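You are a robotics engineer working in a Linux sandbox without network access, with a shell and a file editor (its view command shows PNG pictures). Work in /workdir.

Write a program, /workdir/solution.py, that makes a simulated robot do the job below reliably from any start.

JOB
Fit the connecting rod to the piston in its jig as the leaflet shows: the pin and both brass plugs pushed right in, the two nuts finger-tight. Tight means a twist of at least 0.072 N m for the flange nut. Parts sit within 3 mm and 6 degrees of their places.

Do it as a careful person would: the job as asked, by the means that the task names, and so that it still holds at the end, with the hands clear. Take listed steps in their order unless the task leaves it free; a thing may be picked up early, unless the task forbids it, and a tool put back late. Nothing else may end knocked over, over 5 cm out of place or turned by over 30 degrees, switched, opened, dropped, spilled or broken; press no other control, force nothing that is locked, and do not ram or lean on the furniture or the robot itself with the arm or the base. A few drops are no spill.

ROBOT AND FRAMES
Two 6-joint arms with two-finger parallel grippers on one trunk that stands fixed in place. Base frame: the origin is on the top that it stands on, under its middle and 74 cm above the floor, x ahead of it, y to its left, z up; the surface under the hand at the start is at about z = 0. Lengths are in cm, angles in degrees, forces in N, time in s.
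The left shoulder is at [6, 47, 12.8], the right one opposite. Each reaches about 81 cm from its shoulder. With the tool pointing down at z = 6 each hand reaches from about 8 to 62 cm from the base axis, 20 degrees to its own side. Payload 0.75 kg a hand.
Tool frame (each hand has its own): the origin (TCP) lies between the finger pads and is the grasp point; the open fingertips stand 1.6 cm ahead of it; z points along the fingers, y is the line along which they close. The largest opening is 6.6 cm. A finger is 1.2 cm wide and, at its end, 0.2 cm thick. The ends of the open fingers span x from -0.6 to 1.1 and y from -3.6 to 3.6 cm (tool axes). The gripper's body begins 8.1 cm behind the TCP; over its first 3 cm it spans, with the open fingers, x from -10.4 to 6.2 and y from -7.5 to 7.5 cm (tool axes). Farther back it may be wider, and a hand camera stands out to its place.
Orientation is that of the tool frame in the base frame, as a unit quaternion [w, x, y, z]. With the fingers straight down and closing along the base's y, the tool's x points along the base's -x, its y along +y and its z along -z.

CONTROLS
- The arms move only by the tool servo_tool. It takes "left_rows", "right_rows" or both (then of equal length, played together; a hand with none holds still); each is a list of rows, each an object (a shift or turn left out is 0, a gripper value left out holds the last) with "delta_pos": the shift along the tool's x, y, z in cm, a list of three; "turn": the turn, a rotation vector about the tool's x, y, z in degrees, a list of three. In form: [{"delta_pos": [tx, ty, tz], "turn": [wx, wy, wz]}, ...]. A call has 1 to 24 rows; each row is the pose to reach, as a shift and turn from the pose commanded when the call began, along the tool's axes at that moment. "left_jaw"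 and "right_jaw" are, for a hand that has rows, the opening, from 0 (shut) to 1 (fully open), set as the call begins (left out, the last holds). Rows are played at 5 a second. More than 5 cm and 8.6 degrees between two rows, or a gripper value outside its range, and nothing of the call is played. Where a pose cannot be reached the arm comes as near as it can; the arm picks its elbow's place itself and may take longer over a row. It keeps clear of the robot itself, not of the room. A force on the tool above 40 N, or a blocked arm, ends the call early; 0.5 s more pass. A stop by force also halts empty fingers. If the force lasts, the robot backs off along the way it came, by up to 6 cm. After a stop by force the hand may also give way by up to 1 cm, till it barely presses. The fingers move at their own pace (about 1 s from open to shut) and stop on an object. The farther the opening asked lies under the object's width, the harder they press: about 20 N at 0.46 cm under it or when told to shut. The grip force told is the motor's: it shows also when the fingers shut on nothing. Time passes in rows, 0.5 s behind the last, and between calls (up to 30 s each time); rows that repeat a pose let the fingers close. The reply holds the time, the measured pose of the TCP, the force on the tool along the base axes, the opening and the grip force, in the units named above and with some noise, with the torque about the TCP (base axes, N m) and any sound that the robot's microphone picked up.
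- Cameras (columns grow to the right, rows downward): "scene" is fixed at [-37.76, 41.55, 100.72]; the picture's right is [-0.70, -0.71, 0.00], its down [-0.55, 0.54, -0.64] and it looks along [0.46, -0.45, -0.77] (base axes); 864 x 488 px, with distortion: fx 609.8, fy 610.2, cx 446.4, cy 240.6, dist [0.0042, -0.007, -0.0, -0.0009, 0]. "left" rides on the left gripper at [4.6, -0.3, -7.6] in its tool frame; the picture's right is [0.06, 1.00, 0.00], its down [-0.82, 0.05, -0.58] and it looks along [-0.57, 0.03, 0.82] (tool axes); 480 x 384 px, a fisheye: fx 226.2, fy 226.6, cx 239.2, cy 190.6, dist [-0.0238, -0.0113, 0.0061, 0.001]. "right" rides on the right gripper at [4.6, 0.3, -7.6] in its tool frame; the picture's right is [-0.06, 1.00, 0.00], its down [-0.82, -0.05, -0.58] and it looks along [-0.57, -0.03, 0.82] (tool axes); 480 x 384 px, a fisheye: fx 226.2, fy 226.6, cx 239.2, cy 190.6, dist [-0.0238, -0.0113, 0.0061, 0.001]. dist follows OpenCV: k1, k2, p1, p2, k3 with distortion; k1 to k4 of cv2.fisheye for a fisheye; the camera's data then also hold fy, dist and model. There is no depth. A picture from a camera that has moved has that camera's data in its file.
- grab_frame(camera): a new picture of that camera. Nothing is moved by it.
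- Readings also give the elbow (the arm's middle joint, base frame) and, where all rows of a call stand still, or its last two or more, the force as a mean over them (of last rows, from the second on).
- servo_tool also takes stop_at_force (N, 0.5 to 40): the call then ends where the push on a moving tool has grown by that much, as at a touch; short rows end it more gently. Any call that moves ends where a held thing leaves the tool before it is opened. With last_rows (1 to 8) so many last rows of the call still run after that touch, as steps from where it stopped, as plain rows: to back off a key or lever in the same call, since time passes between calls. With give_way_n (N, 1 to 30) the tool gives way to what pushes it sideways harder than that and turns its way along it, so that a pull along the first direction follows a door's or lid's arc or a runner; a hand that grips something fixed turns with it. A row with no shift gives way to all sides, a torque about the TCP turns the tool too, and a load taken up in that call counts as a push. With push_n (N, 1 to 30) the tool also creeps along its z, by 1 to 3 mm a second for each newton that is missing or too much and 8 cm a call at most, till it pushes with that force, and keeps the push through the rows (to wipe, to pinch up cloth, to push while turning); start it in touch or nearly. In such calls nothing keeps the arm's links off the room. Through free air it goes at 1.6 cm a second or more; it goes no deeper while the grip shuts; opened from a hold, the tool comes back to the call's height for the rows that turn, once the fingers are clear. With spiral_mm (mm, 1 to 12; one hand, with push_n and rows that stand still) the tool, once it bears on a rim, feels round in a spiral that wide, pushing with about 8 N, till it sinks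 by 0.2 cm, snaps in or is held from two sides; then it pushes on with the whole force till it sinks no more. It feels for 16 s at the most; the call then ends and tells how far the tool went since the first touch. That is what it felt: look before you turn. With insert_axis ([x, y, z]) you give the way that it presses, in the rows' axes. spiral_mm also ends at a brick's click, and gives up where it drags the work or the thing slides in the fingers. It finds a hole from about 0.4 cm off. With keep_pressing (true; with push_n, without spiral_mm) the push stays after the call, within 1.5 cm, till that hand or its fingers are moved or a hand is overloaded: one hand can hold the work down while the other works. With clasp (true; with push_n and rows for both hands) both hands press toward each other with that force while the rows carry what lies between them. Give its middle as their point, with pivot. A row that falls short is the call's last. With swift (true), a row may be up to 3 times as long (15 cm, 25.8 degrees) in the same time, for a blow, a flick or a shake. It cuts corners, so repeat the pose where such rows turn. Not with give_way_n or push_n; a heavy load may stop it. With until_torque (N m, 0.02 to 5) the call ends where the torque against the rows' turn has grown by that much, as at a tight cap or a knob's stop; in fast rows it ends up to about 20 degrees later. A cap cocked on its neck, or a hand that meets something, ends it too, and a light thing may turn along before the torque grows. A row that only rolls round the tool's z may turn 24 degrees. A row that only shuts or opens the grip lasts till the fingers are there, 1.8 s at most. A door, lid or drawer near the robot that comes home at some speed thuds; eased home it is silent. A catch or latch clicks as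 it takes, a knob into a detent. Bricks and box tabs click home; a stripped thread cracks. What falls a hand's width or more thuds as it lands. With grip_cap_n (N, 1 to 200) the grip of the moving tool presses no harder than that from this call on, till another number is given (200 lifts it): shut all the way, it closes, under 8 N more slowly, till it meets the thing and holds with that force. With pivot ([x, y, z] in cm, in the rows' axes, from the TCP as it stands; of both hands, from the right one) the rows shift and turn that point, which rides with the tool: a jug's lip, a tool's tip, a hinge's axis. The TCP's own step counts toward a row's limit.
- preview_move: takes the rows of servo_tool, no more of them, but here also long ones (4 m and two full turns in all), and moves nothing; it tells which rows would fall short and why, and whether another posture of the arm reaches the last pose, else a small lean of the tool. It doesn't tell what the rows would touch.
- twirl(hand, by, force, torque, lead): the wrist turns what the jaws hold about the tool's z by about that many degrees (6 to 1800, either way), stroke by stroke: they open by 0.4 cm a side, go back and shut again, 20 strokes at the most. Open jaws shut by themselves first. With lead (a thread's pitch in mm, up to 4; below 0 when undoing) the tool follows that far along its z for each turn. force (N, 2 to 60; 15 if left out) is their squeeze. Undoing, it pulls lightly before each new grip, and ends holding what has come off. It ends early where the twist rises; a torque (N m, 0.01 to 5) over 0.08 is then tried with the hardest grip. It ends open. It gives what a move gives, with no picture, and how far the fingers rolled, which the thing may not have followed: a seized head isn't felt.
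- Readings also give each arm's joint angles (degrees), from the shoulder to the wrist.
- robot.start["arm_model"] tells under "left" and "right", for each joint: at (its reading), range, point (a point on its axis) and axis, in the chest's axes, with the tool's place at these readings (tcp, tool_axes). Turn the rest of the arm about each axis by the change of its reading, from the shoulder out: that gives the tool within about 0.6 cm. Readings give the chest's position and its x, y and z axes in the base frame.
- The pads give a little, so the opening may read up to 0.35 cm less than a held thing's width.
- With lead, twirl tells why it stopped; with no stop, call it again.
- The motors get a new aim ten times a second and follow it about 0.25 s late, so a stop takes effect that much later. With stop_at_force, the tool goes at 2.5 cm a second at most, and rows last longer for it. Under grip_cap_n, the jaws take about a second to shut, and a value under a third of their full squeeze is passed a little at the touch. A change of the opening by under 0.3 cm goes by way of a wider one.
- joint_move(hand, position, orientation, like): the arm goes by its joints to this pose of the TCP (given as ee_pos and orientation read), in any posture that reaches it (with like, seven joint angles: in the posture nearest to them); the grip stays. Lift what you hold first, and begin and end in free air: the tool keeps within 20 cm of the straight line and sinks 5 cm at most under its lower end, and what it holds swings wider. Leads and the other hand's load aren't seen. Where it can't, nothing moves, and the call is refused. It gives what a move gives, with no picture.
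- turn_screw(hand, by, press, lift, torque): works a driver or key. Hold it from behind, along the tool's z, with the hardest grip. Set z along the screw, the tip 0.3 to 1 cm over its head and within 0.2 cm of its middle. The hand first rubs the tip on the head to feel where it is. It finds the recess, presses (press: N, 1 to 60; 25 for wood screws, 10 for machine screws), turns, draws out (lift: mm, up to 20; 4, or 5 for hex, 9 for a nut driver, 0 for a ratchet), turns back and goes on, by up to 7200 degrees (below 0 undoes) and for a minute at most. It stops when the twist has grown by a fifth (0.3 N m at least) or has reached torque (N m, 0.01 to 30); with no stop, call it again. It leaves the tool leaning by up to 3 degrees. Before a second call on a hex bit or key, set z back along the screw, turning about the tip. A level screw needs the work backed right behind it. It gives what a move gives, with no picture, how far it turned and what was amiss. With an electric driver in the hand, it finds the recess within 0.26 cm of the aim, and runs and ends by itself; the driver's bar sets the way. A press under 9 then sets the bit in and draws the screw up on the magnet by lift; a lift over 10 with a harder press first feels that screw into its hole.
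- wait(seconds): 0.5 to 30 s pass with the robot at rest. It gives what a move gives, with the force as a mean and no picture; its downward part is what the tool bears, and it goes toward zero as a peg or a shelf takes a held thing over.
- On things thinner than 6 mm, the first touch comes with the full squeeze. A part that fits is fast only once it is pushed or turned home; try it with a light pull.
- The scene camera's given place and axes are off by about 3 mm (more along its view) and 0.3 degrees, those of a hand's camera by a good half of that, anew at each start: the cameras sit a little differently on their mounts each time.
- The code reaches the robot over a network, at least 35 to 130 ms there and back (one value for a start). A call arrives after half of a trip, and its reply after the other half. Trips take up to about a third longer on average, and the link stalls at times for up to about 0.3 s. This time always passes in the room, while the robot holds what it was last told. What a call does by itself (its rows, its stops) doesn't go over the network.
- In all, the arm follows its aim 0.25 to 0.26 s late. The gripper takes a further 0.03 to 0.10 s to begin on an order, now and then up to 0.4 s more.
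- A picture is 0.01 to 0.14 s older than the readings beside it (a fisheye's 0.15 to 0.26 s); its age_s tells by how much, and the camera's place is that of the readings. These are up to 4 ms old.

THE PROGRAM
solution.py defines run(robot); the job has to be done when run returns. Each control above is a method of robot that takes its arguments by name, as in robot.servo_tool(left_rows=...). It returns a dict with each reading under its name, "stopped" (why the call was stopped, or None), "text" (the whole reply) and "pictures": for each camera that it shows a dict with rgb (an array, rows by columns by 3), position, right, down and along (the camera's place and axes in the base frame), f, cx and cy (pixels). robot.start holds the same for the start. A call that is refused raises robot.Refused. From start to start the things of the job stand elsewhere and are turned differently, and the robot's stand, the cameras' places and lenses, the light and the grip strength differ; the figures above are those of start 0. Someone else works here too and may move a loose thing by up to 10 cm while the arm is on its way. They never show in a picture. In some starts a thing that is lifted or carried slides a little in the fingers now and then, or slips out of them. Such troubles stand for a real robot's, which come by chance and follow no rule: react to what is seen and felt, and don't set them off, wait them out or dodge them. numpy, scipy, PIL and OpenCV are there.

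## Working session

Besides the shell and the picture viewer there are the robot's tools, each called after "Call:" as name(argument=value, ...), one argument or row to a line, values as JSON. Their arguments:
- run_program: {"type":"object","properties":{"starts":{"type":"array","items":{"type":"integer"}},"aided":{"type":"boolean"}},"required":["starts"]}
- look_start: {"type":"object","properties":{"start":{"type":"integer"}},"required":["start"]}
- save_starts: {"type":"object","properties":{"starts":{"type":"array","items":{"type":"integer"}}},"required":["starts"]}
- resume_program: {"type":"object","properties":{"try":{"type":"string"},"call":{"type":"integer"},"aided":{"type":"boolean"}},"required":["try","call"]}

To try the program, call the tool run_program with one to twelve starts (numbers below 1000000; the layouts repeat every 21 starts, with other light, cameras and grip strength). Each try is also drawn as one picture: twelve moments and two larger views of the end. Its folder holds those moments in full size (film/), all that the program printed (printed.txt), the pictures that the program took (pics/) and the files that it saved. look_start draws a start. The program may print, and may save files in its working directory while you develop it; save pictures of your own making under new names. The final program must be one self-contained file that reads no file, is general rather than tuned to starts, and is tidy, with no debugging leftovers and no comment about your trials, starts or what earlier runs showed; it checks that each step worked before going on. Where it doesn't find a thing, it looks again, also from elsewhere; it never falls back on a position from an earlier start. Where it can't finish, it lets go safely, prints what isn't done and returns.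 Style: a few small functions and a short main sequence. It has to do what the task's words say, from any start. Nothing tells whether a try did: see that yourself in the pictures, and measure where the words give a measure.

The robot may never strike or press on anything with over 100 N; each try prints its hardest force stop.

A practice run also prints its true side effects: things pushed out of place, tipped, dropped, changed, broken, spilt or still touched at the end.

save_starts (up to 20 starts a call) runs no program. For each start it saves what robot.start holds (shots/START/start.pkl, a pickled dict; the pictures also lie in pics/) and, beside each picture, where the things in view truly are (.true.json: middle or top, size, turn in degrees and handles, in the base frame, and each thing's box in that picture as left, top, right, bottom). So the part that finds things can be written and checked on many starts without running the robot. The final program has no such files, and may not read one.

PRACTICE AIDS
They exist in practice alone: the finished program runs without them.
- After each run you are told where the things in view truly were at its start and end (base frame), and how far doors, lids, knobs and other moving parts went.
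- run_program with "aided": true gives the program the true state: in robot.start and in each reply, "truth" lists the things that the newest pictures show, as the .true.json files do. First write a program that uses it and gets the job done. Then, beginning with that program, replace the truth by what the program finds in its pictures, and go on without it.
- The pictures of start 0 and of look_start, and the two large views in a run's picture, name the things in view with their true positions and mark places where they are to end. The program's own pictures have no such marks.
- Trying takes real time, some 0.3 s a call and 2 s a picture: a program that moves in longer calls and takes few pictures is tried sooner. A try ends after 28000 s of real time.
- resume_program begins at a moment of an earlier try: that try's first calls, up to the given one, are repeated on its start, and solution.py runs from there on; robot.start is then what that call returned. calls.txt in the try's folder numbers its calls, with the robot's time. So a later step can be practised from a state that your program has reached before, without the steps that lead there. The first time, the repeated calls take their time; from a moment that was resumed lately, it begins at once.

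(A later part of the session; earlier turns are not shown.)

```bash
cd /workdir; cat src/h_station.py; cat src/f_bench.py
```

```text
# ---------------------------------------------------------------- the work station

FEET = (((0, 0), 6, 4), ((6, 47), 12, 1.5), ((6, -47), 12, 1.5), ((-7, 47), 9, 8), ((-7, -47), 9, 8))
JIG_VIEWS = ((90, 45, 34), (125, 55, 30), (60, 60, 29), (90, 68, 27), (105, 50, 29), (75, 50, 29))


class Station:
    """Both arms and what they have seen."""

    def __init__(self, robot):
        self.arms = [Arm(robot, "left"), Arm(robot, "right")]
        self.room, self.busy, self.surveys = Room(tops([]), tops([])), None, 0
        self.pictures, self.known, self.leads, self.load = [], {}, [], None
        self.unfitted = [ROD, PIN, PLUG, PLUG, SHELL, MANDREL, CAP, NUT, NUT]

    def go(self, arm, T, gap=None, hold=0):
        """Take an arm to T, the other one being out of its way."""
        if self.busy not in (None, arm):
            self.park(self.busy)
        self.busy = arm
        points = [hand_points(arm.gap), self.load.points if self.load else hand_points(gap or 0)]
        try:
            path = [arm.aim, *self.room.route(arm, T, np.vstack(points))]
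            arm.follow(path[1:] + [T] * hold, gap)
        except Trouble:
            arm.shunned.append(T)
            raise
        arm.trail.append(path)

    def park(self, arm):
        """Take an arm aside; where no way leads there, it first goes back the way that it came."""
        try:
            self.go(arm, at(26, 47 * arm.side, 33) @ DOWN)
        except Trouble:
            if not arm.trail:
                raise
            arm.follow(arm.trail.pop()[::-1])
            self.park(arm)
        self.busy, arm.trail = None, []

    def look(self, arm, T):
        self.go(arm, T, OPEN, hold=2)
        return arm.look()

    def survey(self):
        """Look over the whole bench, each time from somewhat other places."""
        turn = (0, 25, -25)[self.surveys % 3]
        self.surveys += 1
        self.pictures = [self.look(arm, at(x, y * arm.side, 31) @ Rz(turn) @ DOWN @ Ry(lean)) for arm in self.arms
                         for x, y, lean in ((24, 40, 0), (27, 22, 0), (17, 15, 0), (6, 23, 12))]

    def map(self):
        """Turn the survey into a view from above and the heights of all things."""
        heights = carve(self.pictures)
        rim = cv2.convexHull(cv2.findNonZero(np.uint8(heights == 0)))
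        self.bench = cv2.erode(cv2.fillConvexPoly(np.zeros_like(heights), rim, 1), disc(1), borderValue=0) > 0
        heights *= self.bench
        for foot, radius, height in FEET:
            heights[around(foot, radius)] = np.minimum(heights, height)[around(foot, radius)]
            self.bench &= ~around(foot, radius - 1) | (heights == 0)
        self.bench &= heights < 28
        self.plan = plan_view(self.pictures, GRID) * self.bench[..., None]
        self.carved = heights
        self.set_known()

    def set_known(self, **solids):
        """Put the exact heights of known things in the place of the carved ones."""
        self.known.update(solids)
        self.exact = tops(sum(self.known.values(), []))
        near = cv2.dilate(self.exact, disc(1.5)) > 0
        self.heights = np.where(self.exact > 0, self.exact, np.minimum(self.carved, np.where(near, 3.5, 28)))
        self.room = Room(np.maximum(self.heights, 2), self.exact)

    def room_about(self, pictures, part, T):
        """What close pictures show to stand round a part."""
        seen = carve(pictures, (part.shape, T))
        self.carved = np.minimum(self.carved, np.maximum(seen, 2))
        self.set_known()
        near = around(T[:3, 3], 8) & (self.exact == 0)
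        return Room(np.where(near, np.minimum(seen, np.maximum(self.heights, 3.5)), self.heights),
                    tops(self.others(part)), apply(T, part.shape.points)[:, 2].min())

    def others(self, part):
        """The known solids that may hide a part."""
        return [solid for name, solids in self.known.items() if name != part.name for solid in solids]

    def forget(self, part, T):
        """Strike a part that has been taken off the map."""
        self.plan[cv2.dilate(tops(moved(at(z=1) @ T, part.shape.solids)), disc(1)) > 0] = 0
        self.leads = [lead for lead in self.leads if norm(lead[1][:2] - T[:2, 3]) > 2]

    def calibrate(self):
        """Find the jig, and by it the errors of both arms."""
        for arm in self.arms:
            arm.mount = find_mount([picture for picture in self.pictures if picture.arm is arm])
        self.map()
        guesses = [T @ Rz(yaw) for _, T in patches(self.plan, GRID, (13.2, 13.2), BEIGE, 3) for yaw in range(0, 180, 15)]
        self.calibration = None
        for arm, overview in zip(self.arms, self.pictures[2::4]):
            rough = sight([overview], JIG, guesses, 4)[0]
            rough = at(*rough[:2, 3]) @ Rz(heading(rough[:, 0]) % 180)
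            self.calibration = self.calibration or Calibration(self.arms, rough)
            poses = [view([*rough[:2, 3], 9], -azimuth * arm.side, *rest) for azimuth, *rest in JIG_VIEWS]
            for T in [T for T in poses if self.room.cost(arm, T, hand_points(OPEN)) < 10][:4]:
                self.pictures.append(self.look(arm, T))
                self.calibration.add(self.pictures[-1], *sight(self.pictures[-1:], JIG, [rough], 1))
        self.jig = self.calibration.refine(self.pictures)
        self.known["jig"] = moved(self.jig, JIG.solids)
        self.map()

    def find_holder(self):
        """Find the rod's holder. Its pose is that of the rod in it."""
        fits = []
        for _, T in patches(self.plan, GRID, (9.6, 9), GREY, 3):
            pictures = sorted(self.pictures, key=lambda picture: norm(picture.pixels(T[:3, 3]) - picture.centre))[:3]
            fits.append(sight(pictures, HOLDER, [T @ at(z=13) @ Rz(yaw) for yaw in range(0, 180, 15)], 3, [1, 1, 0.1, 0.3, 0.3, 5]))
        note("holder", [(score, six(T)) for T, score, _ in fits])
        self.holder = max(fits, key=itemgetter(1))[0]
        self.set_known(holder=moved(self.holder, HOLDER.solids))
        if ROD in self.unfitted:
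            self.set_known(**{ROD.name: moved(self.holder, ROD.shape.solids)})
            self.leads.append((ROD, self.holder[:3, 3]))

    def inspect(self, target, distances, count=3):
        """Pictures of a target from several sides, by the arm that gets there best."""
        views = {arm: self.room.views(arm, target, distances, count) for arm in self.arms}
        arm = min(self.arms, key=lambda arm: sum(min(cost, 30) for cost, _ in views[arm]) - 3 * (arm is self.busy))
        note("views", arm.name, np.array([cost for cost, _ in views[arm]]))
        pictures = []
        for cost, T in views[arm]:
            with suppress(Trouble):
                pictures += [self.look(arm, T)] if cost < 25 else []
        return pictures


# ---------------------------------------------------------------- the bench from above

CELL, LIFT = 0.25, 4.5
GRID = np.stack(np.meshgrid(np.arange(-24, 56, CELL), np.arange(-64, 64, CELL), indexing="ij"), -1)
LEVELS = (0, 0.4, 0.8, 1.2, 1.7, 2.3, 3, 4, 5.5, 7, 9, 11, 13, 15, 18, 21, 24, 27)
BODY = (((0, 0, 0), (0, 0, 5.1), 5, 4), ((-0.6, 0, 0), (-11.4, 0, 60), 3.2, 4),     # capsules: foot, axis, radius, weight
        ((6, 47, 4), (0, 0, 2), 11.2, 4), ((6, 47, 0), (0, 0, 16), 8.5, 1))


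def around(place, radius):
    return norm(GRID - place[:2], axis=-1) < radius


def cells(points):
    index = np.clip(np.round((points[..., :2] - GRID[0, 0]) / CELL).astype(int), 0, np.array(GRID.shape[:2]) - 1)
    return index[..., 0], index[..., 1]


def disc(radius):
    return cv2.getStructuringElement(cv2.MORPH_ELLIPSE, (2 * round(radius / CELL) + 1,) * 2)


def tops(solids):
    """The height of solids over each cell."""
    heights = np.zeros(GRID.shape[:2], np.float32)
    for solid in solids:
        for face in solid[np.cross(solid[:, 1] - solid[:, 0], solid[:, 2] - solid[:, 0])[:, 2] > 1e-6]:
            i, j = cells(face)
            patch = heights[i.min():i.max() + 1, j.min():j.max() + 1]
            cover = cv2.fillConvexPoly(np.zeros_like(patch), np.c_[j - j.min(), i - i.min()], face[:, 2].max())
            np.maximum(patch, cover, out=patch)
    return heights


def carve(pictures, ignored=None):
    """For each cell the lowest height through which a picture sees bare bench, or the ignored shape at its pose."""
    heights = np.full(GRID.shape[:2], 28, np.float32)
    for picture in pictures:
        red, blue, _ = cv2.split(picture.tones())
        bare = np.uint8((red + blue < 0.13) & (abs(red - blue) < 0.17))
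        if ignored:
            bare |= cv2.dilate(picture.silhouette(*ignored), np.ones((7, 7)))
        bare = cv2.erode(bare, np.ones((3, 3)))
        eye = picture.camera[:3, 3]
        distance = norm(GRID - eye[:2], axis=-1)
        for z in LEVELS:
            todo = np.nonzero((heights > z) & (distance < 1.8 * (eye[2] - z)))
            u, v = picture.pixels(np.insert(GRID[todo], 2, z, 1)).round().astype(int).T
            heights[todo] = np.where(np.pad(bare, 1)[np.clip(v + 1, 0, 385), np.clip(u + 1, 0, 481)], z, heights[todo])
    return heights


def plan_view(pictures, grid):
    """The tones just above the bench, as the median over the pictures that look down on them."""
    points = np.insert(grid, 2, 0.9, -1)
    stack = np.array([picture.sample(picture.tones(), points) for picture in pictures])
    for tones, picture in zip(stack, pictures):
        eye = picture.camera[:3, 3]
        tones[norm(grid - eye[:2], axis=-1) > 1.1 * eye[2]] = np.nan
    stack.sort(0)
    return np.nan_to_num(np.take_along_axis(stack, np.isfinite(stack).sum(0, keepdims=True) // 2 % len(stack), 0)[0])


def likeness(tones, colour):
    mean, spread = np.float32(colour)
    return np.exp(-0.5 * (((tones - mean) / spread) ** 2).sum(-1))


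def patches(tones, grid, size, colour, count):
    """The oblongs of a size that best have a colour and stand out from their surroundings: their scores and poses."""
    step = grid[1, 0, 0] - grid[0, 0, 0]
    radius = int((norm(size) / 2 + 1) / step)
    window = np.moveaxis(np.mgrid[-radius:radius + 1, -radius:radius + 1, 0:1][..., 0], 0, -1) * step

    def mean(image, mask):
        return cv2.filter2D(image, -1, np.float32(mask / mask.sum()))

    scores, yaws, alike = [], range(0, 180, 15), likeness(tones, colour)
    for yaw in yaws:
        along, across, _ = np.moveaxis(apply(Rz(-yaw), window), -1, 0)
        beyond, beside = abs(along) - size[0] / 2, abs(across) - size[1] / 2
        core, ends, sides = (beyond < -0.1) & (beside < -0.1), abs(beyond - 0.5) < 0.3, abs(beside - 0.5) < 0.3
        strips = [ends & (beside < 0) & (k * along > 0) for k in (1, -1)]
        strips += [sides & (beyond < 0) & (k * across > 0) for k in (1, -1)]
        inner = mean(tones, core)
        contrast = 1 - 1 / (1 + np.array([(mean(tones, s) - inner) ** 2 @ np.float32([100, 100, 8]) for s in strips]))
        scores.append(mean(alike, core) * np.sqrt(contrast[:2].mean(0)) * contrast[2:].min(0))
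    best, which, found = np.max(scores, 0), np.argmax(scores, 0), []
    for _ in range(count):
        i = np.unravel_index(best.argmax(), best.shape)
        found.append((best[i], at(*grid[i][:2]) @ Rz(yaws[which[i]])))
        best[norm(grid - grid[i], axis=-1) < 0.8 * size[1]] = 0
    return found


HAND_BODY = np.vstack([lattice(-3.5, 2.5, -7.5, 7.5, -10.2, -7.3, 3), lattice(2.5, 6.2, -2, 2, -11.5, -7.8, 2.5),
                       lattice(-12.5, -7, -3.3, 3.3, -14, -9.7, 3), lattice(-3, 3, -3, 3, -23, -12, 6)])


@lru_cache(maxsize=None)
def finger_points(gap):
    """Points on the edges of the fingers: those of their tips, and the rest."""
    points = Shape(finger_solids(gap), 0.4).points
    return points[points[:, 2] > -1.5], points[points[:, 2] < -1.5][::3]


def hand_points(gap):
    return np.vstack([HAND_BODY, *[points[::2] for points in finger_points(round(gap))]])


def in_robot(points):
    """How deep points reach into the robot's trunk or into a foot of its arms, with a margin."""
    points, depth = np.where([False, True, False], abs(points), points), 0
    for foot, axis, radius, weight in BODY:
        along = np.clip((points - foot) @ axis / np.dot(axis, axis), 0, 1)
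        depth = np.maximum(depth, weight * (radius - norm(points - foot - along[..., None] * axis, axis=-1)))
    return depth


def penalty(depth):
    return 10 * np.sqrt(depth) + 10 * np.maximum(depth - 0.3, 0)


class Room:
    """The heights of what stands on the bench, and what it costs to put a hand somewhere among it."""

    def __init__(self, heights, exact, floor=0):
        self.heights, self.exact, self.floor = heights, cv2.dilate(exact, disc(0.25)), floor
        self.near, self.close, self.wide = (cv2.dilate(heights, disc(radius)) for radius in (0.25, 0.75, 1.5))

    def depth(self, points):
        """How deep points reach into things or into the robot itself, with a margin."""
        index, level = cells(points), points[..., 2] - 1.25
        return np.max([self.close[index] - level, np.clip(self.wide[index] - level, 0, 0.3), in_robot(points)], 0)

    def cost(self, arm, T, points=HAND_BODY):
        """Below 10 is fair for a hand at T."""
        strain = arm.strain(T)
        return strain if strain == np.inf else strain + penalty(self.depth(arm.body(T, points)).max())

    def grip_cost(self, arm, T, gap):
        """The cost of reaching down to T with open fingers."""
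        tips, rest = (apply(T, points) for points in finger_points(round(gap, 1)))
        cost = np.inf if tips[:, 2].min() < self.floor + 0.05 else self.cost(arm, T)
        if cost < np.inf:
            cost += (arm.strain(at(z=LIFT) @ T) + self.cost(arm, T @ at(z=-LIFT))) / 2 + 8 * abs(T[2, 1])
            cost += penalty(max(in_robot(tips).max(), in_robot(rest).max()))
            cost += sum(12 * np.clip(heights[cells(points)] - points[:, 2], 0, 1.5).mean() ** 0.5
                        for points, heights in ((tips, self.heights), (tips, self.near), (rest, self.near)))
            cost += sum(20 * np.clip(self.exact[cells(points)] - points[:, 2], 0, 1.5).max() for points in (tips, rest))
        return cost

    def route(self, arm, end, points):
        """Poses that take some points of the hand and its load clear of everything to a pose."""
        def leg(start, path):
            places = np.array([arm.body(T, points) for T in [start, *path]])
            depths = self.depth(np.concatenate([places[1:], (places[1:] + places[:-1]) / 2])).max(1)
            return len(path) + penalty(depths).sum(), depths.max(), path

        def ways_out(T):
            home, sideways = unit(arm.shoulder[:2, 3] - T[:2, 3]), unit(T[:2, 1])
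            vias = [at(*(home * back), up) @ T for up, back in product((0, 4, 9, 16, 24), (0, 8, -8))]
            vias += [at(*(sideways * step)) @ T for step in (7, -7)]
            ways = [leg(T, line(T, via)) for via in vias if arm.strain(via) < 9 or via is vias[0]]
            inward = min([leg(T, path + arm.swing(path[-1], arm.drawn_in(path[-1]))) for *_, path in ways], key=RANK)
            return sorted([*ways, inward], key=RANK)

        cost, worst, best = leg(arm.aim, arm.swing(arm.aim, end))
        if worst > 0:
            for (a, d, out), (b, e, back) in product(ways_out(arm.aim), ways_out(end)):
                if a + b + 4 < cost:
                    c, f, across = leg(out[-1], arm.swing(out[-1], back[-1]))
                    if a + b + c < cost:
                        cost, worst, best = a + b + c, max(d, e, f), out + across + back[-2::-1] + [end]
        note("route", len(best), cost - len(best), worst)
        if worst > 1 + max(self.depth(arm.body(T, points)).max() for T in (arm.aim, end)):
            raise Trouble(f"the {arm.name} arm finds no free way")
        return best

    def views(self, arm, target, distances, count):
        """Hand poses that look at a target from different sides: their costs and poses."""
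        options, points = [], hand_points(OPEN)
        for azimuth, elevation, distance in product(range(0, 360, 20), (55, 70), distances):
            T = view(target, azimuth, elevation, distance)
            ray = np.linspace(target, (T @ arm.mount)[:3, 3], 20)[5:]
            cost = self.cost(arm, T, points) + 10 * (self.heights[cells(ray)] > ray[:, 2]).any()
            options.append([cost + (elevation - 55) / 15 + (distance - distances[0]) / 3, azimuth, T])
        chosen = []
        for _ in range(count):
            cost, azimuth, T = min(options, key=RANK)
            chosen.append((cost, T))
            for option in options:
                option[0] += 16 * max(np.cos(np.radians(option[1] - azimuth)), 0) ** 2
        return sorted(chosen, key=lambda option: arm.joints_for(option[1])[5])
```

```bash
cd /workdir; cat src/j_handling.py
```

```text
# ---------------------------------------------------------------- choosing a grip

UP, TIP = np.array([0, 0, 1.0]), np.array([0.315, 0, 1.6])
PLAY, EMPTY, STEEPEST = 0.9, 0.45, -0.47
DETOUR, FETCH, UNFIT, SAG = 10, 50, 170, 0.06
FEELERS = ((0, 0), (0.1, 0), (-0.1, 0), (0, 0.1), (0, -0.1), (0, 0), (0.2, 0), (-0.2, 0), (0, 0))


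@dataclass
class Seat:
    """Where a part is to go along a way. It is free, and it is let go, so far short of there."""
    pose: np.ndarray
    way: np.ndarray
    free: float
    release: float
    slack: float = 0.25     # by which it may stop short of that
    cost: float = 0
    roll: float = None      # that the wrist should have there
    on_bench: bool = False

    def short(self, distance):
        return at(*(-distance * self.way)) @ self.pose


def bench_seat(T):
    return Seat(T, -UP, 2, 0.1, np.inf, on_bench=True)


def best_seat(station, arm, hold, seats):
    """The seat that an arm serves best with the tool at hold in the part's frame, and the cost of it."""
    def cost(seat):
        tool, before = seat.short(seat.release) @ hold, seat.short(seat.free + 1.5) @ hold
        twist = 0 if seat.roll is None else abs(arm.joints_for(tool)[5] - seat.roll) / 30
        return seat.cost + twist + station.room.cost(arm, tool) + station.room.cost(arm, before)
    return min([(cost(seat), seat) for seat in seats], key=RANK)


def grips_at(room, arms, poses, grips):
    """The ways to take a part that lies at any of some like poses, the cheapest first: cost, arm, grip and tool pose."""
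    tools = [(grip, T @ grip.pose) for grip, T in product(grips, poses)]
    options = [(grip.cost + room.grip_cost(arm, tool, grip.width + PLAY), arm, grip, tool)
               for grip, tool in tools if tool[2, 2] < STEEPEST for arm in arms]
    return sorted([option for option in options if option[0] < np.inf], key=RANK)


def free_places(station, part):
    """Poses on bare bench, the nearest to the jig first."""
    bare = cv2.erode(np.uint8(station.bench & (station.heights < 0.5) & ~around(np.zeros(2), 11)), disc(part.size[0] / 2 + 2.5))
    places = sorted(GRID[::14, ::14][bare[::14, ::14] > 0], key=lambda place: norm((place - station.jig[:2, 3]) * [1, 2]))
    return [at(*place) @ Rz(yaw) for place in places[:30:3] for yaw in AROUND]


class Planner:
    """Chooses how to take a part: for its seat at once, or to lay it on the bench first so that it is taken better."""

    def __init__(self, station, part, seats):
        self.arms, self.part, self.seats = station.arms, part, seats
        self.room, self.places = Room(station.heights, station.exact), free_places(station, part)
        costs = {(arm, grip): best_seat(station, arm, grip.pose, seats)[0] for arm, grip in product(self.arms, part.grips)}
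        self.seat_costs = {key: cost - min(costs.values()) for key, cost in costs.items() if cost < np.inf}

    def choose(self, room, T, ranks):
        """The cost, arm, grip and tool pose of the best way to take the part from T, and the seats to bring it to.

        On the way it may be put down in its lays of so many ranks.
        """
        poses = T @ self.part.turns
        options = [(cost + seat_cost, *pick, self.seats) for (arm, grip), seat_cost in self.seat_costs.items()
                   for cost, *pick in grips_at(room, [arm], poses, [grip])]
        best = min([(UNFIT, None, None, None, None), *options], key=RANK)
        picks = grips_at(room, self.arms, poses, self.part.spare + self.part.grips) if ranks and best[0] > DETOUR else []
        for rank, (cost, arm, grip, tool) in product(range(ranks), picks):
            if cost + DETOUR * (rank + 1) + 2 < best[0]:
                onward, seat = self.best_place(arm, grip, rank)
                best = min(best, (cost + DETOUR + onward, arm, grip, tool, [seat]), key=RANK)
        return best

    def fetch(self, room, T):
        """The ways to take the part round its middle from any side, only to lay it as it is where there is more room."""
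        grips, points = [], apply(T, self.part.shape.points)
        for yaw, lean, reach in product(range(0, 360, 15), (0, 20, -20, 40, -40, 55, -55), (0, 0.4)):
            low, high = np.percentile(apply(Rz(-yaw), points), (0, 100), axis=0)
            grip = Grip((low + high) / 2, 0, lean, high[1] - low[1], reach, FETCH + 5 * (high[1] - low[1] - reach))
            grip.pose, grip.narrowest = inv(T) @ Rz(yaw) @ grip.pose, EMPTY
            grips += [grip] * bool(grip.width < OPEN - PLAY)
        lay = at(*-points.mean(0)[:2], -points[:, 2].min()) @ T
        seats = [bench_seat(place @ lay) for place in self.places]
        return [(*pick, seats) for pick in grips_at(room, self.arms, [T], grips) if seats]

    @lru_cache(maxsize=500)
    def best_place(self, arm, grip, rank):
        """Where a grip best puts the part down in a lay of a rank: the cost from there on, and the seat."""
        best = (np.inf, None)
        for (k, lay), turn in product(enumerate(self.part.lays[rank]), self.part.turns):
            for n, place in enumerate(self.places if (lay @ turn @ grip.pose)[2, 2] < STEEPEST else []):
                if best[0] > DETOUR * rank + 2:
                    cost = self.room.grip_cost(arm, at(z=0.1) @ place @ lay @ turn @ grip.pose, grip.width + PLAY)
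                    if cost + DETOUR * rank < min(best[0], UNFIT):
                        best = min(best, (cost + self.onward(n, rank, k if rank else 0), bench_seat(place @ lay @ turn)), key=RANK)
        return best

    @lru_cache(maxsize=2000)
    def onward(self, n, rank, k):
        return self.choose(self.room, self.places[n] @ self.part.lays[rank][k], rank)[0]


# ---------------------------------------------------------------- taking and placing

class Load:
    """A part in a hand."""

    def __init__(self, arm, part, grip, pose):
        self.arm, self.part, self.grip, self.pose = arm, part, grip, pose
        self.origin, self.sure = arm.tool @ pose, False

    @property
    def points(self):
        return apply(self.pose, self.part.shape.points[::4])

    def measure(self):
        """See how the part really sits between the fingers, where it may have slid. Gives the picture."""
        picture = self.arm.look()
        if self.arm.gap < EMPTY:
            raise Trouble(f"the {self.part.name} has slipped out")
        tool, shape = picture.tool, self.part.shape
        poses = [tool @ at(*TIP) @ Ry(angle) @ at(*-TIP) @ self.pose for angle in range(-18, 19, 2)]
        downward, anywhere = lattice(0, 0, 0, 0, -1.2, 0.5, 0.05), lattice(-1.1, 1.1, 0, 0, -0.5, 1, 0.08) @ tool[:3, :3].T
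        guesses = [(1.15, tool @ self.pose)] + [(trust, T) for trust, slides in ((1, downward), (0.72, anywhere))
                                                for T in search([picture], shape, poses, slides)[:2]]
        fits = [(trust, *fit([picture], shape, T, [0.1, 0.02, 0.1, 0.3, 2, 0.5], (4, 3, 2, 2, 2), axes=tool))
                for trust, T in guesses]
        trust, T, score, _ = max(fits, key=lambda option: option[0] * option[2])
        note("in hand", self.part.name, self.arm.gap, trust, score, six(at(*-TIP) @ inv(tool) @ T @ inv(self.pose) @ at(*TIP))[::2])
        self.sure = score > 0.28
        if self.sure:
            self.pose = inv(tool) @ T
        return picture


def take(station, part, T, arm, grip, tool):
    """Take a part that was seen at T, with a last look from just above it."""
    station.leads.append((part, T[:3, 3]))
    station.go(arm, tool @ at(z=-LIFT), grip.width + PLAY, hold=2)
    merit, seen = match([arm.look()], part, [T], lattice(-1.2, 1.2, -1.2, 1.2, 0, 0, 0.05),
                        [0.3, 0.3, 0.05, 1, 1, 4], 1, station.others(part))
    note("last look", part.name, merit, seen[:3, 3] - T[:3, 3], six(seen @ inv(T))[3:])
    if merit < FAINT:
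        raise Trouble(f"the {part.name} is no longer there")
    aim, outward = seen @ inv(T) @ tool, arm.outward(T)
    way = unit(tool[:3, 2] - 1.5 * (1 - norm(outward)) * UP)
    arm.shunned.append(tool)
    arm.settle(at(*(-2.2 * way)) @ aim, TIP, way, 0.1, 4)
    arm.advance(aim, TIP, way, 7)
    if norm(apply(aim, TIP) - apply(arm.tool, TIP)) < 0.45:
        arm.grip(0)
    miss = six(at(*-TIP) @ inv(arm.tool) @ aim @ at(*TIP))
    note("gripped", part.name, arm.gap, miss)
    if not grip.narrowest < arm.gap < grip.width + 0.35:
        let_go(station, arm, grip.width + PLAY)
        raise Trouble(f"the {part.name} was not gripped well")
    arm.shunned.pop()
    station.load = Load(arm, part, grip, at(*TIP) @ pose(miss * [1, 0, 1, 0, 1, 0]) @ at(*-TIP) @ inv(grip.pose))
    station.set_known(**{part.name: []})
    station.forget(part, T)
    arm.move(at(*((LIFT + 1) * UP + 3 * outward)) @ arm.aim, 1.5, 2)
    station.load.measure()


def let_go(station, arm, gap):
    arm.grip(gap)
    station.load = None
    arm.move(arm.aim @ at(z=-LIFT), 1.5, 2)


def put_down(station):
    """Let the load go, if it has not slipped out, and mark where it was."""
    load = station.load
    station.leads.append((load.part, apply(load.arm.tool, load.points).mean(0)))
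    station.set_known(**{load.part.name: moved(load.arm.tool @ load.pose, load.part.shape.solids)})
    let_go(station, load.arm, load.grip.width + PLAY)


def jig_offset(station, picture, bore):
    """The small correction of poses by which the jig lies where a picture shows it; for the bore, the piston's turn too."""
    load, jig = station.load, station.jig
    others = station.known[ROD.name] + (moved(picture.tool @ load.pose, load.part.shape.solids) if load else [])
    starts = [jig, *search([picture], JIG, [jig], lattice(*[-0.6, 0.6] * 3, 0.18), others)]
    T, score, _ = max([fit([picture], JIG, T, [1, 1, 1, 0.15, 0.15, 0.15], (6, 4, 3, 2, 2), others) for T in starts], key=itemgetter(1))
    note("jig offset", score, apply(T @ inv(jig), picture.tool[:3, 3]) - picture.tool[:3, 3])
    if bore:
        turned = search([picture], PISTON, [T @ Rz(yaw) for yaw in range(-4, 5)], np.zeros((1, 3)), others)[0]
        turned, sure, _ = fit([picture], PISTON, turned, [0.005] * 3 + [0.02, 0.02, 2], (2, 2), others)
        note("piston", sure, six(inv(T) @ turned)[5])
        T = turned if sure > 0.3 else T
    return T @ inv(jig) if score > 0.35 else at()


def insert(station, seats):
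    """Bring the load to the best of some seats, trying a little to each side where it meets a rim.

    Gives that seat, and the pose that the part has reached.
    """
    load, arm = station.load, station.load.arm
    cost, seat = best_seat(station, arm, inv(load.pose), seats)
    way = seat.way @ seat.pose[:3, :3]
    nose = way * (load.part.shape.points @ way).max()
    for attempt, offset in enumerate(FEELERS):
        if best_seat(station, arm, inv(load.pose), [seat])[0] > min(cost + 8, 60):
            raise Trouble(f"the {load.part.name} is not held so that it can be fitted")
        if attempt == 0:
            station.go(arm, seat.short(seat.free + 1.5) @ inv(load.pose))
        arm.move(seat.short(seat.free + 0.5) @ inv(load.pose), 1, 2)
        picture, bore = load.measure(), seat.way[2] == 0
        if not (load.sure or seat.on_bench):
            raise Trouble(f"the {load.part.name} is not seen well in the fingers")
        sideways = picture.tool[:3, 1]
        shift = at(*(offset[0] * np.cross(seat.way, sideways) + offset[1] * sideways + bore * SAG * UP))
        shift = shift if seat.on_bench else shift @ jig_offset(station, picture, bore)
        point, goal = apply(load.pose, nose), shift @ seat.short(seat.release)
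        arm.settle(shift @ seat.short(seat.free) @ inv(load.pose), point, seat.way, 0.06 if seat.slack < 2 else 0.3, 6)
        start = arm.aim
        missing = arm.advance(goal @ inv(load.pose), point, seat.way)
        note("inserted", load.part.name, missing, offset, apply(inv(shift @ seat.pose) @ arm.tool, (-0.17, 0, 1.6)), apply(inv(shift @ seat.pose) @ arm.tool @ load.pose, (0, 0, 0)))
        if missing < seat.slack + attempt / 80:
            return seat, at(*(-missing * seat.way)) @ goal
        arm.move(at(*-seat.way) @ start, 1)
    raise Trouble(f"the {load.part.name} does not go in")


def lay_aside(station):
    """Lay what a hand holds on the bench, or else put it back where it was taken."""
    load = station.load
    if load.arm.gap > EMPTY:
        seats = [bench_seat(place @ lay @ turn) for place in free_places(station, load.part)[::2]
                 for lays in load.part.lays for lay in lays for turn in load.part.turns
                 if (lay @ turn @ inv(load.pose))[2, 2] < STEEPEST]
        insert(station, seats or [Seat(load.origin, -UP, LIFT, 0.1, 0.4, on_bench=True)])
    put_down(station)
```

```bash
cd /workdir; cat src/k_steps.py; cat src/g_parts.py
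```

```text
# ---------------------------------------------------------------- the steps

SHROUD = apply(Ry(90), tube(0.84, 2.5, -2.85, 2.85))
PUSHERS = [at(z=-0.3) @ Ry(180 - lean) @ at(0.17, 0, -1.6) for lean in (40, 31)]
# How far from the middle the fingertips end, their stroke, and the least merit of a part that is seen in the bore.
PUSHES = {PIN: (2.45, 3.5, 0.06), PLUG: (2.92, 1.5, 0.14)}
# How far a part in its seat may seem shifted, and rolled. The mandrel and the cap set the shell straight.
SEATED = {ROD: (0.4, 8), SHELL: (0.6, 30), MANDREL: (0.4, 180), CAP: (0.4, 8)}


def carry(station, part, T, pictures, seats):
    """Bring a part from T to one of its seats, or else to a better place on the bench. Gives that seat and its pose."""
    room = station.room_about(pictures, part, T)
    planner = Planner(station, part, seats)
    cost, arm, grip, tool, goals = min([planner.choose(room, T, len(part.lays)), *planner.fetch(room, T)], key=RANK)
    note("choose", part.name, cost, arm and (arm.name, (part.grips + part.spare + [grip]).index(grip), grip.narrowest == EMPTY and "FETCH", goals[0].on_bench and six(goals[0].pose)))
    if not arm:
        raise Trouble(f"the {part.name} is out of reach")
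    take(station, part, T, arm, grip, tool)
    return insert(station, goals)


def install(station, part, seats, finish):
    """Find a part, bring it to one of its seats and finish it there, over again until that has worked. Gives the seat."""
    for _ in range(24):
        try:
            if station.load:
                lay_aside(station)
            seat, (T, pictures) = seats[0], find(station, part, seats[0])
            if not sits(part, seat, T):
                seat, T = carry(station, part, T, pictures, seats)
                if seat.on_bench:
                    put_down(station)
                    continue
                station.leads.append((part, seat.short(seat.free)[:3, 3]))
                finish(station, part, seat, T)
            station.forget(part, seat.short(seat.free))
            station.unfitted.remove(part)
            return seat
        except Trouble as trouble:
            note("TROUBLE", part.name, trouble)
    raise Lost(f"the {part.name} could not be fitted")


def sits(part, seat, T):
    """Whether a part that is seen at T has dropped into its seat."""
    (shift, roll), miss = SEATED.get(part, (0, 0)), six(inv(seat.pose) @ T)
    return norm(miss[:3]) < shift and abs(miss[3]) < roll and norm(miss[4:]) < 8


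def drop_in(station, part, seat, _):
    """Let a part go and see that it sits in its place."""
    let_go(station, station.load.arm, station.load.grip.width + PLAY)
    merit, T, _ = examine(station, part, seat.pose)
    if merit < FAINT or not sits(part, seat, T):
        raise Trouble(f"the {part.name} does not sit right")


def bore_seats(jig, centre, sides, *distances):
    poses = [(jig @ Rz(side) @ at(centre, 0, BORE) @ Rx(roll), roll) for side in sides for roll in (0, 20, -20, 40, -40)]
    return [Seat(T, jig[:3, 0] * round(T[:3, 0] @ jig[:3, 0]), *distances, cost=abs(roll) / 8) for T, roll in poses]


def side_of(station, seat):
    return 180 * (seat.way @ station.jig[:3, 0] < 0)


def push_home(station, part, side):
    """Push a part that stands out of the bore right in with the shut fingertips. Tells whether it is there."""
    (depth, stroke, faint), tail = PUSHES[part], part.shape.points[:, 0].min()
    seats, missing = bore_seats(station.jig, -depth, [side], stroke, 0), np.inf
    for attempt, rise in enumerate((0, 0.1, 0.25, -0.1, 0.4, 0, 0.25, 0)):
        _, seat, arm, hold = min([(*best_seat(station, arm, hold, seats), arm, hold)
                                  for arm, hold in product(station.arms, PUSHERS)], key=RANK)
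        with suppress(Trouble):
            picture = station.look(arm, seat.pose @ hold @ at(z=-LIFT))
            goal = jig_offset(station, picture, True) @ seat.pose
            merit, T = match([picture], part, [goal @ at(-tail)], np.outer(np.arange(-stroke, 0.7, 0.05), seat.way),
                             [0.2, 0.02, 0.02, 0.1, 0.1, 0.1], 1, [apply(goal @ at(depth), SHROUD)], goal)
            end = depth - apply(inv(goal) @ T, (tail, 0, 0))[0]
            note("pushed", part.name, attempt, merit, end, missing)
            if missing < 0.3 + attempt / 20 and (merit < FAINT or end < 3 + attempt / 10):
                return merit > faint
            goal = at(z=rise) @ goal
            arm.grip(0)
            arm.settle(goal @ at(-stroke) @ hold, TIP, seat.way, 0.1, 4)
            start = arm.aim
            missing = arm.advance(goal @ hold, TIP, seat.way, 9 + attempt)
            arm.move(start, 1)
    raise Lost(f"the {part.name} sticks in the bore")


def push_in(station, part, seat, _):
    """Let a part go in the bore and push it home."""
    let_go(station, station.load.arm, 2.6)
    if not push_home(station, part, side_of(station, seat)):
        raise Trouble(f"the {part.name} has not stayed in the bore")


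def fit_plug(station, side):
    install(station, PLUG, bore_seats(station.jig, -1.8, [side], 2.8, 0.2, 0.3), push_in)


def secure_plug(station, side):
    """Push a plug home once more, or fit it anew if it has fallen out: the other plug and the rod may work it loose."""
    station.unfitted.append(PLUG)
    if push_home(station, PLUG, side):
        station.unfitted.remove(PLUG)
    else:
        fit_plug(station, side)


def top_seats(T, *distances, turns=HALVES, roll=None):
    return [Seat(T @ turn, -UP, *distances, roll=roll) for turn in turns]


def big_end(station):
    """Where the big end of the rod stands now: the jig's pockets leave it some play along the pin."""
    place = station.jig @ at(z=SPLIT)
    with suppress(Trouble):
        merit, T, _ = examine(station, ROD, place)
        if merit > FAINT:
            miss = inv(place) @ T
            place = place @ at(np.clip(miss[0, 3], -0.3, 0.3)) @ Rz(heading(miss[:, 0]))
    station.set_known(**{ROD.name: moved(place, ROD.shape.solids)})
    return place


def hover(arm, target):
    """Bring the fingertips to a height and about over a point."""
    for _ in range(5):
        miss = target - apply(arm.tool, (0, 0, 1.6))
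        note("hover", miss)
        if abs(miss[2]) < 0.12 and norm(miss[:2]) < 0.25:
            break
        arm.move(at(*(miss * [0.5, 0.5, 0.8])) @ arm.aim, 0.5)


def run_down(arm, foot, height):
    """Turn the held nut stroke by stroke, from a height over its foot, till it stops."""
    while True:
        start = arm.joints[5]
        stopped = arm.roll(125 - start, until_torque=0.07)
        height -= PITCH * (arm.joints[5] - start) / 360
        note("stroke", start, arm.joints[5] - start, stopped, height, apply(arm.tool, (0, 0, 1.6)) - foot, arm.gap)
        if arm.gap < 0.9:
            raise Trouble("the nut has slipped out")
        arm.grip(2.4)
        if height < (0.3 if stopped else -0.3) or abs(arm.joints[5] - start) < 10:
            return
        arm.roll(-60 * ((arm.joints[5] + 135) // 60))
        hover(arm, foot + UP * (max(height, 0) + 0.45))
        arm.grip(0)


def tighten(arm, foot):
    """Take the nut in the middle of the pads and turn it about its axis. Tells whether it has held against that."""
    arm.move(at(z=2) @ arm.aim, 1)
    tool = at(*(foot + 0.42 * UP)) @ Rz(heading(arm.tool[:, 0]) + 180 + 60 * (arm.joints[5] > 60)) @ DOWN @ at(*-TIP)
    arm.move(at(z=2) @ tool)
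    arm.settle(at(z=1) @ tool, TIP, -UP, 0.1, 3)
    arm.advance(tool, TIP, -UP)
    arm.grip(0)
    start, gap, before = arm.joints[5], arm.gap, arm.reply[arm.name + "_torque"]
    stopped = arm.follow([arm.aim @ at(*TIP) @ Rz(angle) @ at(*-TIP) for angle in np.linspace(1.5, 33, 22)], until_torque=0.11)
    note("tightened", stopped, arm.joints[5] - start, gap, arm.gap, before, arm.reply[arm.name + "_torque"])
    return 0.9 < gap < 1.6 and (stopped or arm.gap > gap + 0.08)


def screw_on(station, part, seat, reached):
    """Run a nut down its stud, tighten it and see that it is down."""
    arm, station.load = station.load.arm, None
    foot, height = np.r_[apply(arm.tool, (0.115, 0, 1.6))[:2], reached[2, 3] - THREAD], THREAD
    start = arm.aim
    for attempt in range(4):
        tight = False
        with suppress(Trouble):
            if attempt:
                station.go(arm, at(z=3) @ start, 2.4)
                hover(arm, foot + UP * (height + 0.45))
                arm.grip(0)
            run_down(arm, foot, height)
            tight = tighten(arm, foot)
        let_go(station, arm, 2.6)
        merit, T, _ = examine(station, part, at(*seat.pose[:3, 3]) @ Rz(heading(arm.tool[:, 0]) + 180))
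        miss = T[:3, 3] - seat.pose[:3, 3]
        if merit < DOUBTFUL or norm(miss[:2]) > 0.4:
            raise Trouble("the nut has not stayed on its stud")
        if tight and miss[2] < 0.2:
            return
        height = max(miss[2], 0)
    raise Lost("the nut does not come tight")


def take_stock(station):
    """Look over the bench till the jig and the rod's holder are found."""
    for _ in range(3):
        with suppress(Trouble):
            station.survey()
            station.calibrate()
            return station.find_holder()
    raise Lost("the jig is not to be found")


def assemble(station):
    take_stock(station)
    install(station, ROD, top_seats(station.jig @ at(z=SPLIT), 4.3, 0.05), drop_in)
    side = side_of(station, install(station, PIN, bore_seats(station.jig, 0, (0, 180), 5.7, 2.35, 0.8), push_in))
    fit_plug(station, side)
    fit_plug(station, side + 180)
    secure_plug(station, side)
    for part, *distances in ((SHELL, 2.2, 0.5), (MANDREL, 2.6, 0.05), (CAP, 4, 0.8)):
        install(station, part, top_seats(big_end(station), *distances), drop_in)
    for y in (STUD_Y, -STUD_Y):
        stud = big_end(station) @ at(0, y, CAP_HEIGHT)
        install(station, NUT, top_seats(stud, 1.7, 0.5, 0.43, turns=[Rz(a) for a in AROUND], roll=-115), screw_on)
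    secure_plug(station, side + 180)
    secure_plug(station, side)


def run(robot):
    station = Station(robot)
    try:
        assemble(station)
    except (Trouble, Lost) as trouble:
        print(f"Stopped because {trouble}. Not done:", ", ".join(part.name for part in station.unfitted))
    for _ in range(3):
        with suppress(Trouble):
            if station.load:
                lay_aside(station)
            if station.busy:
                station.park(station.busy)
# ---------------------------------------------------------------- the parts

STEEL, DARK = ((0.18, 0.13, 0.03), (0.06, 0.06, 0.24)), ((0.2, 0.11, -0.3), (0.06, 0.06, 0.4))
BRASS, COPPER = ((0.3, -0.42, -0.05), (0.13, 0.24, 0.7)), ((0.53, -0.16, -0.2), (0.14, 0.13, 0.7))
ORANGE, BEIGE = ((0.78, -0.58, -0.2), (0.15, 0.2, 0.7)), ((0.19, 0.05, 0.1), (0.05, 0.045, 0.4))
GREY, WHITE = ((0.16, 0.12, -0.1), (0.05, 0.05, 0.35)), ((0.19, 0.11, 0.33), (0.07, 0.06, 0.3))
GLEAM = ((0.18, 0.13, 0.1), (0.06, 0.06, 0.6))
HALVES, ROLLS, AROUND = [Rz(0), Rz(180)], [Rx(a) for a in range(0, 360, 20)], range(0, 360, 30)


class Grip:
    """A way to hold a part: the fingertips reach beyond a point and close along the part's y, turned by across."""

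    def __init__(self, point, across, lean, width, reach=0.0, cost=0.0, roll=0, give=0.35):
        self.pose = at(*point) @ Rx(roll) @ Rz(across) @ Ry(180 - lean) @ at(-0.315, 0, reach - 1.6)
        self.width, self.narrowest, self.cost = width, width - give, cost


@dataclass(eq=False)
class Part:
    name: str
    shape: Shape
    colour: tuple
    size: tuple     # of the patch that it makes from above
    lays: list      # its poses on the bench: those it can be used from, then those that need one turn more each
    turns: list     # the turns that leave it as it is
    grips: list     # for fitting it
    spare: list     # for laying it elsewhere


ROD = Part("connecting rod", Shape(rod_solids()), DARK, (12, 2),
           [[at(z=0.95) @ Ry(90) @ at(z=4)], [at(z=2.86) @ Rx(74.3) @ at(z=4)]], HALVES,
           [Grip((0, 0, -2.3), 90, 0, 1.9), Grip((0, 0, -3.1), 90, 0, 1.9, cost=1),
            *[Grip((0, 0, -5.3), 0, lean, 1.33, 0.6, cost=8) for lean in (50, -40)],
            *[Grip((0, 0, -2.4), 90, lean, 1.9, cost=8) for lean in (24, -24)]],
           [Grip((0, 0, -4.3), 0, lean, 1.4, 0.6) for lean in (65, 90, 115)]
           + [Grip((0, 0, -2.4), 90, lean, 1.9, 0.3) for lean in (50, -50, 75, -75)])
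PIN = Part("pin", spindle((0.44, -2), (0.71, -2), (0.815, -1.89), (0.815, 1.89), (0.71, 2), (0.44, 2), (0.44, -2), ends=False),
           STEEL, (4, 1.6), [[at(z=0.8)]], [half @ roll for half in HALVES for roll in ROLLS],
           [Grip((-1, 0, -0.32), 0, 40, 1.55), Grip((-1.05, 0, -0.38), 0, 31, 1.55, cost=1)],
           [Grip((0, 0, 0), 0, lean, 1.55, 0.4) for lean in (0, 25)])
PLUG = Part("plug", spindle((0.64, -1), (0.8, -0.83), (0.8, -0.22), (0.42, -0.22), (0.42, 1)),
            BRASS, (1.6, 1.4), [[at(z=0.68) @ Ry(20), at(z=0.8)], [at(z=1) @ Ry(-90)]], ROLLS,
            [Grip((-0.99, 0, -0.53), 0, 40, 1.5), Grip((-1.04, 0, -0.47), 0, 31, 1.5, cost=1)],
            [Grip((-0.57, 0, 0), 0, lean + 20, 1.5, 0.35) for lean in AROUND]
            + [Grip((-0.5, 0, 0), 0, lean, 1.5, 0.05, cost=3) for lean in range(-150, -29, 10)]
            + [Grip((0.5, 0, 0), 0, lean, 0.8, 0.1, cost=5) for lean in (0, -10, -20, -160, -170, 180)])
SHELL = Part("rod shell", Shape(moved(Ry(90), [arc(1.4, 1.55, -0.95, 0.95, -90, 90)]), 0.15), COPPER, (2.6, 1.9),
             [[at(z=1.55), at(z=1.55) @ Rx(60) @ at(y=-0.4)], [at(z=0.95) @ Ry(90) @ at(z=0.8)], [Rx(180)]], HALVES,
             [Grip((0, side * 0.85, -1.25), 90, lean, 1.85, cost=abs(lean) / 8) for side in (1, -1) for lean in (0, 15, -15)],
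             [Grip((0, 0, -1.4), 90, lean, 1.85, 0.4) for lean in AROUND]
             + [Grip((0, 0, 0), 0, lean, 3, 0.85, 4, roll) for lean in range(-40, 51, 10) for roll in (0, 15, -15)]
             + [Grip((0, 0, -0.6), 0, lean, 3, cost=4) for lean in (140, -130, 160, -160)])
MANDREL = Part("mandrel", spindle((1.7, -1.4), (1.7, -1.15), (1.4, -1.15), (1.4, 1.15), (1.7, 1.15), (1.7, 1.4)),
               ORANGE, (3.1, 2.8), [[at(z=1.7)], [at(z=1.4) @ Ry(90)]], PIN.turns,
               [Grip((0, 0, -0.6), 90, 0, 2.75)], [Grip((0, 0, 0), 0, lean, 3.35, 0.7, give=0.75) for lean in (50, -40)])
CAP = Part("rod cap", Shape(cap_solids(), 0.2), DARK, (6.6, 1.9),
           [[at()], [at(0, 1.1, 3.5) @ Rx(90)], [at(-1.1, 0, 0.92) @ Ry(90), at(z=2.25) @ Rx(180)]], HALVES,
           [Grip((0, 0, 1), 90, lean, 1.85, cost=abs(lean) / 8) for lean in (0, 20, -20)],
           [Grip((0, y * np.sign(lean), 1.1), 90, lean, 1.85, 0.4) for y in (0.3, 2) for lean in (40, -40, 50)]
           + [Grip((0, 2.1 * np.sign(lean), 1.1), 90, lean, 1.85, 0.4) for lean in (-130, 140)]
           + [Grip((0, -2.6, 1.12), 0, lean, 2.25, 0.4, roll=90) for lean in (40, -40, 50, -50, 70, -70)])
NUT = Part("nut", Shape([lathe([(0.84, 0), (0.84, 0.13)]), lathe([(0.75, 0.13), (0.75, 1)], 6),
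                         lathe([(0.43, -0.01), (0.43, 1.01)], 12)], 0.15), BRASS, (1.6, 1.4),
           [[at(), at(z=0.25) @ Ry(15)], [at(z=0.72) @ Ry(95) @ at(z=-0.5) @ Rz(30)], [at(z=1) @ Rx(180)]],
           [Rz(a) for a in range(0, 360, 60)], [Grip((-0.2, 0, 0.3), 0, 0, 1.3)],
           [Grip((0, 0, 0.25 + abs(lean) / 150), across, lean, width, cost=abs(lean) / 20 + across / 30)
            for across, width in ((0, 1.3), (90, 1.4)) for lean in (20, -20, 35, -35, 50, -50)]
           + [Grip((0, 0, 0.1), across, lean, 1.6, 0.3, cost=3) for across in (0, 90) for lean in range(45, 316, 15)])


def colour_share(pictures, part, T):
    """How well the part's silhouette at T is filled with its colour, and set off by it from its surroundings."""
    shares = []
    for picture in pictures:
        inside, alike = picture.silhouette(part.shape, T), likeness(picture.tones(), part.colour)
        rim = cv2.dilate(inside, np.ones((9, 9))) - cv2.dilate(inside, np.ones((3, 3)))
        within, beside = (alike[(mask > 0) & np.isfinite(alike)] for mask in (inside, rim))
        shares.append(within.sum() / (len(within) + 2 * beside.sum() + 1))
    return np.mean(shares)


def match(pictures, part, poses, shifts, spread, count=1, others=(), axes=at()):
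    """The best fit of a part from some poses and shifts: its merit and its pose."""
    fits = [fit(pictures, part.shape, T, spread, (4, 3, 2, 2), others, axes)
            for T in search(pictures, part.shape, poses, shifts, others)[:count]]
    return max([(score * np.sqrt(colour_share(pictures, part, T)), T) for T, score, _ in fits], key=RANK)


def tilts(part, T, *angles):
    """A part's pose, and that pose tilted in eight directions."""
    middle = at(*apply(T, part.shape.points.mean(0)))
    return [T] + [middle @ Rz(way) @ Ry(angle) @ Rz(-way) @ inv(middle) @ T for angle, way in product(angles, range(0, 360, 45))]


def recognise(pictures, part, place):
    """How a part would have to lie near a place to look as it does in the pictures: the merit and the pose."""
    shifts, level = lattice(-1.1, 1.1, -1.1, 1.1, -0.1, 1.5, 0.1), [0.3, 0.3, 0.3, 0.5, 0.5, 10]
    yaws = np.arange(0, 360, min(20, 60 / part.size[0]))
    flat = max([match(pictures, part, [at(*place[:2]) @ Rz(yaw) @ lay for yaw in yaws], shifts, level, 2)
                for lay in sum(part.lays, [])], key=RANK)
    merit, T = match(pictures, part, tilts(part, flat[1], 20, 40), lattice(*[-0.4, 0.4] * 3, 0.1), [0.3] * 3 + [10] * 3, 3)
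    return max(flat, (0.9 * merit, T), key=RANK)
```

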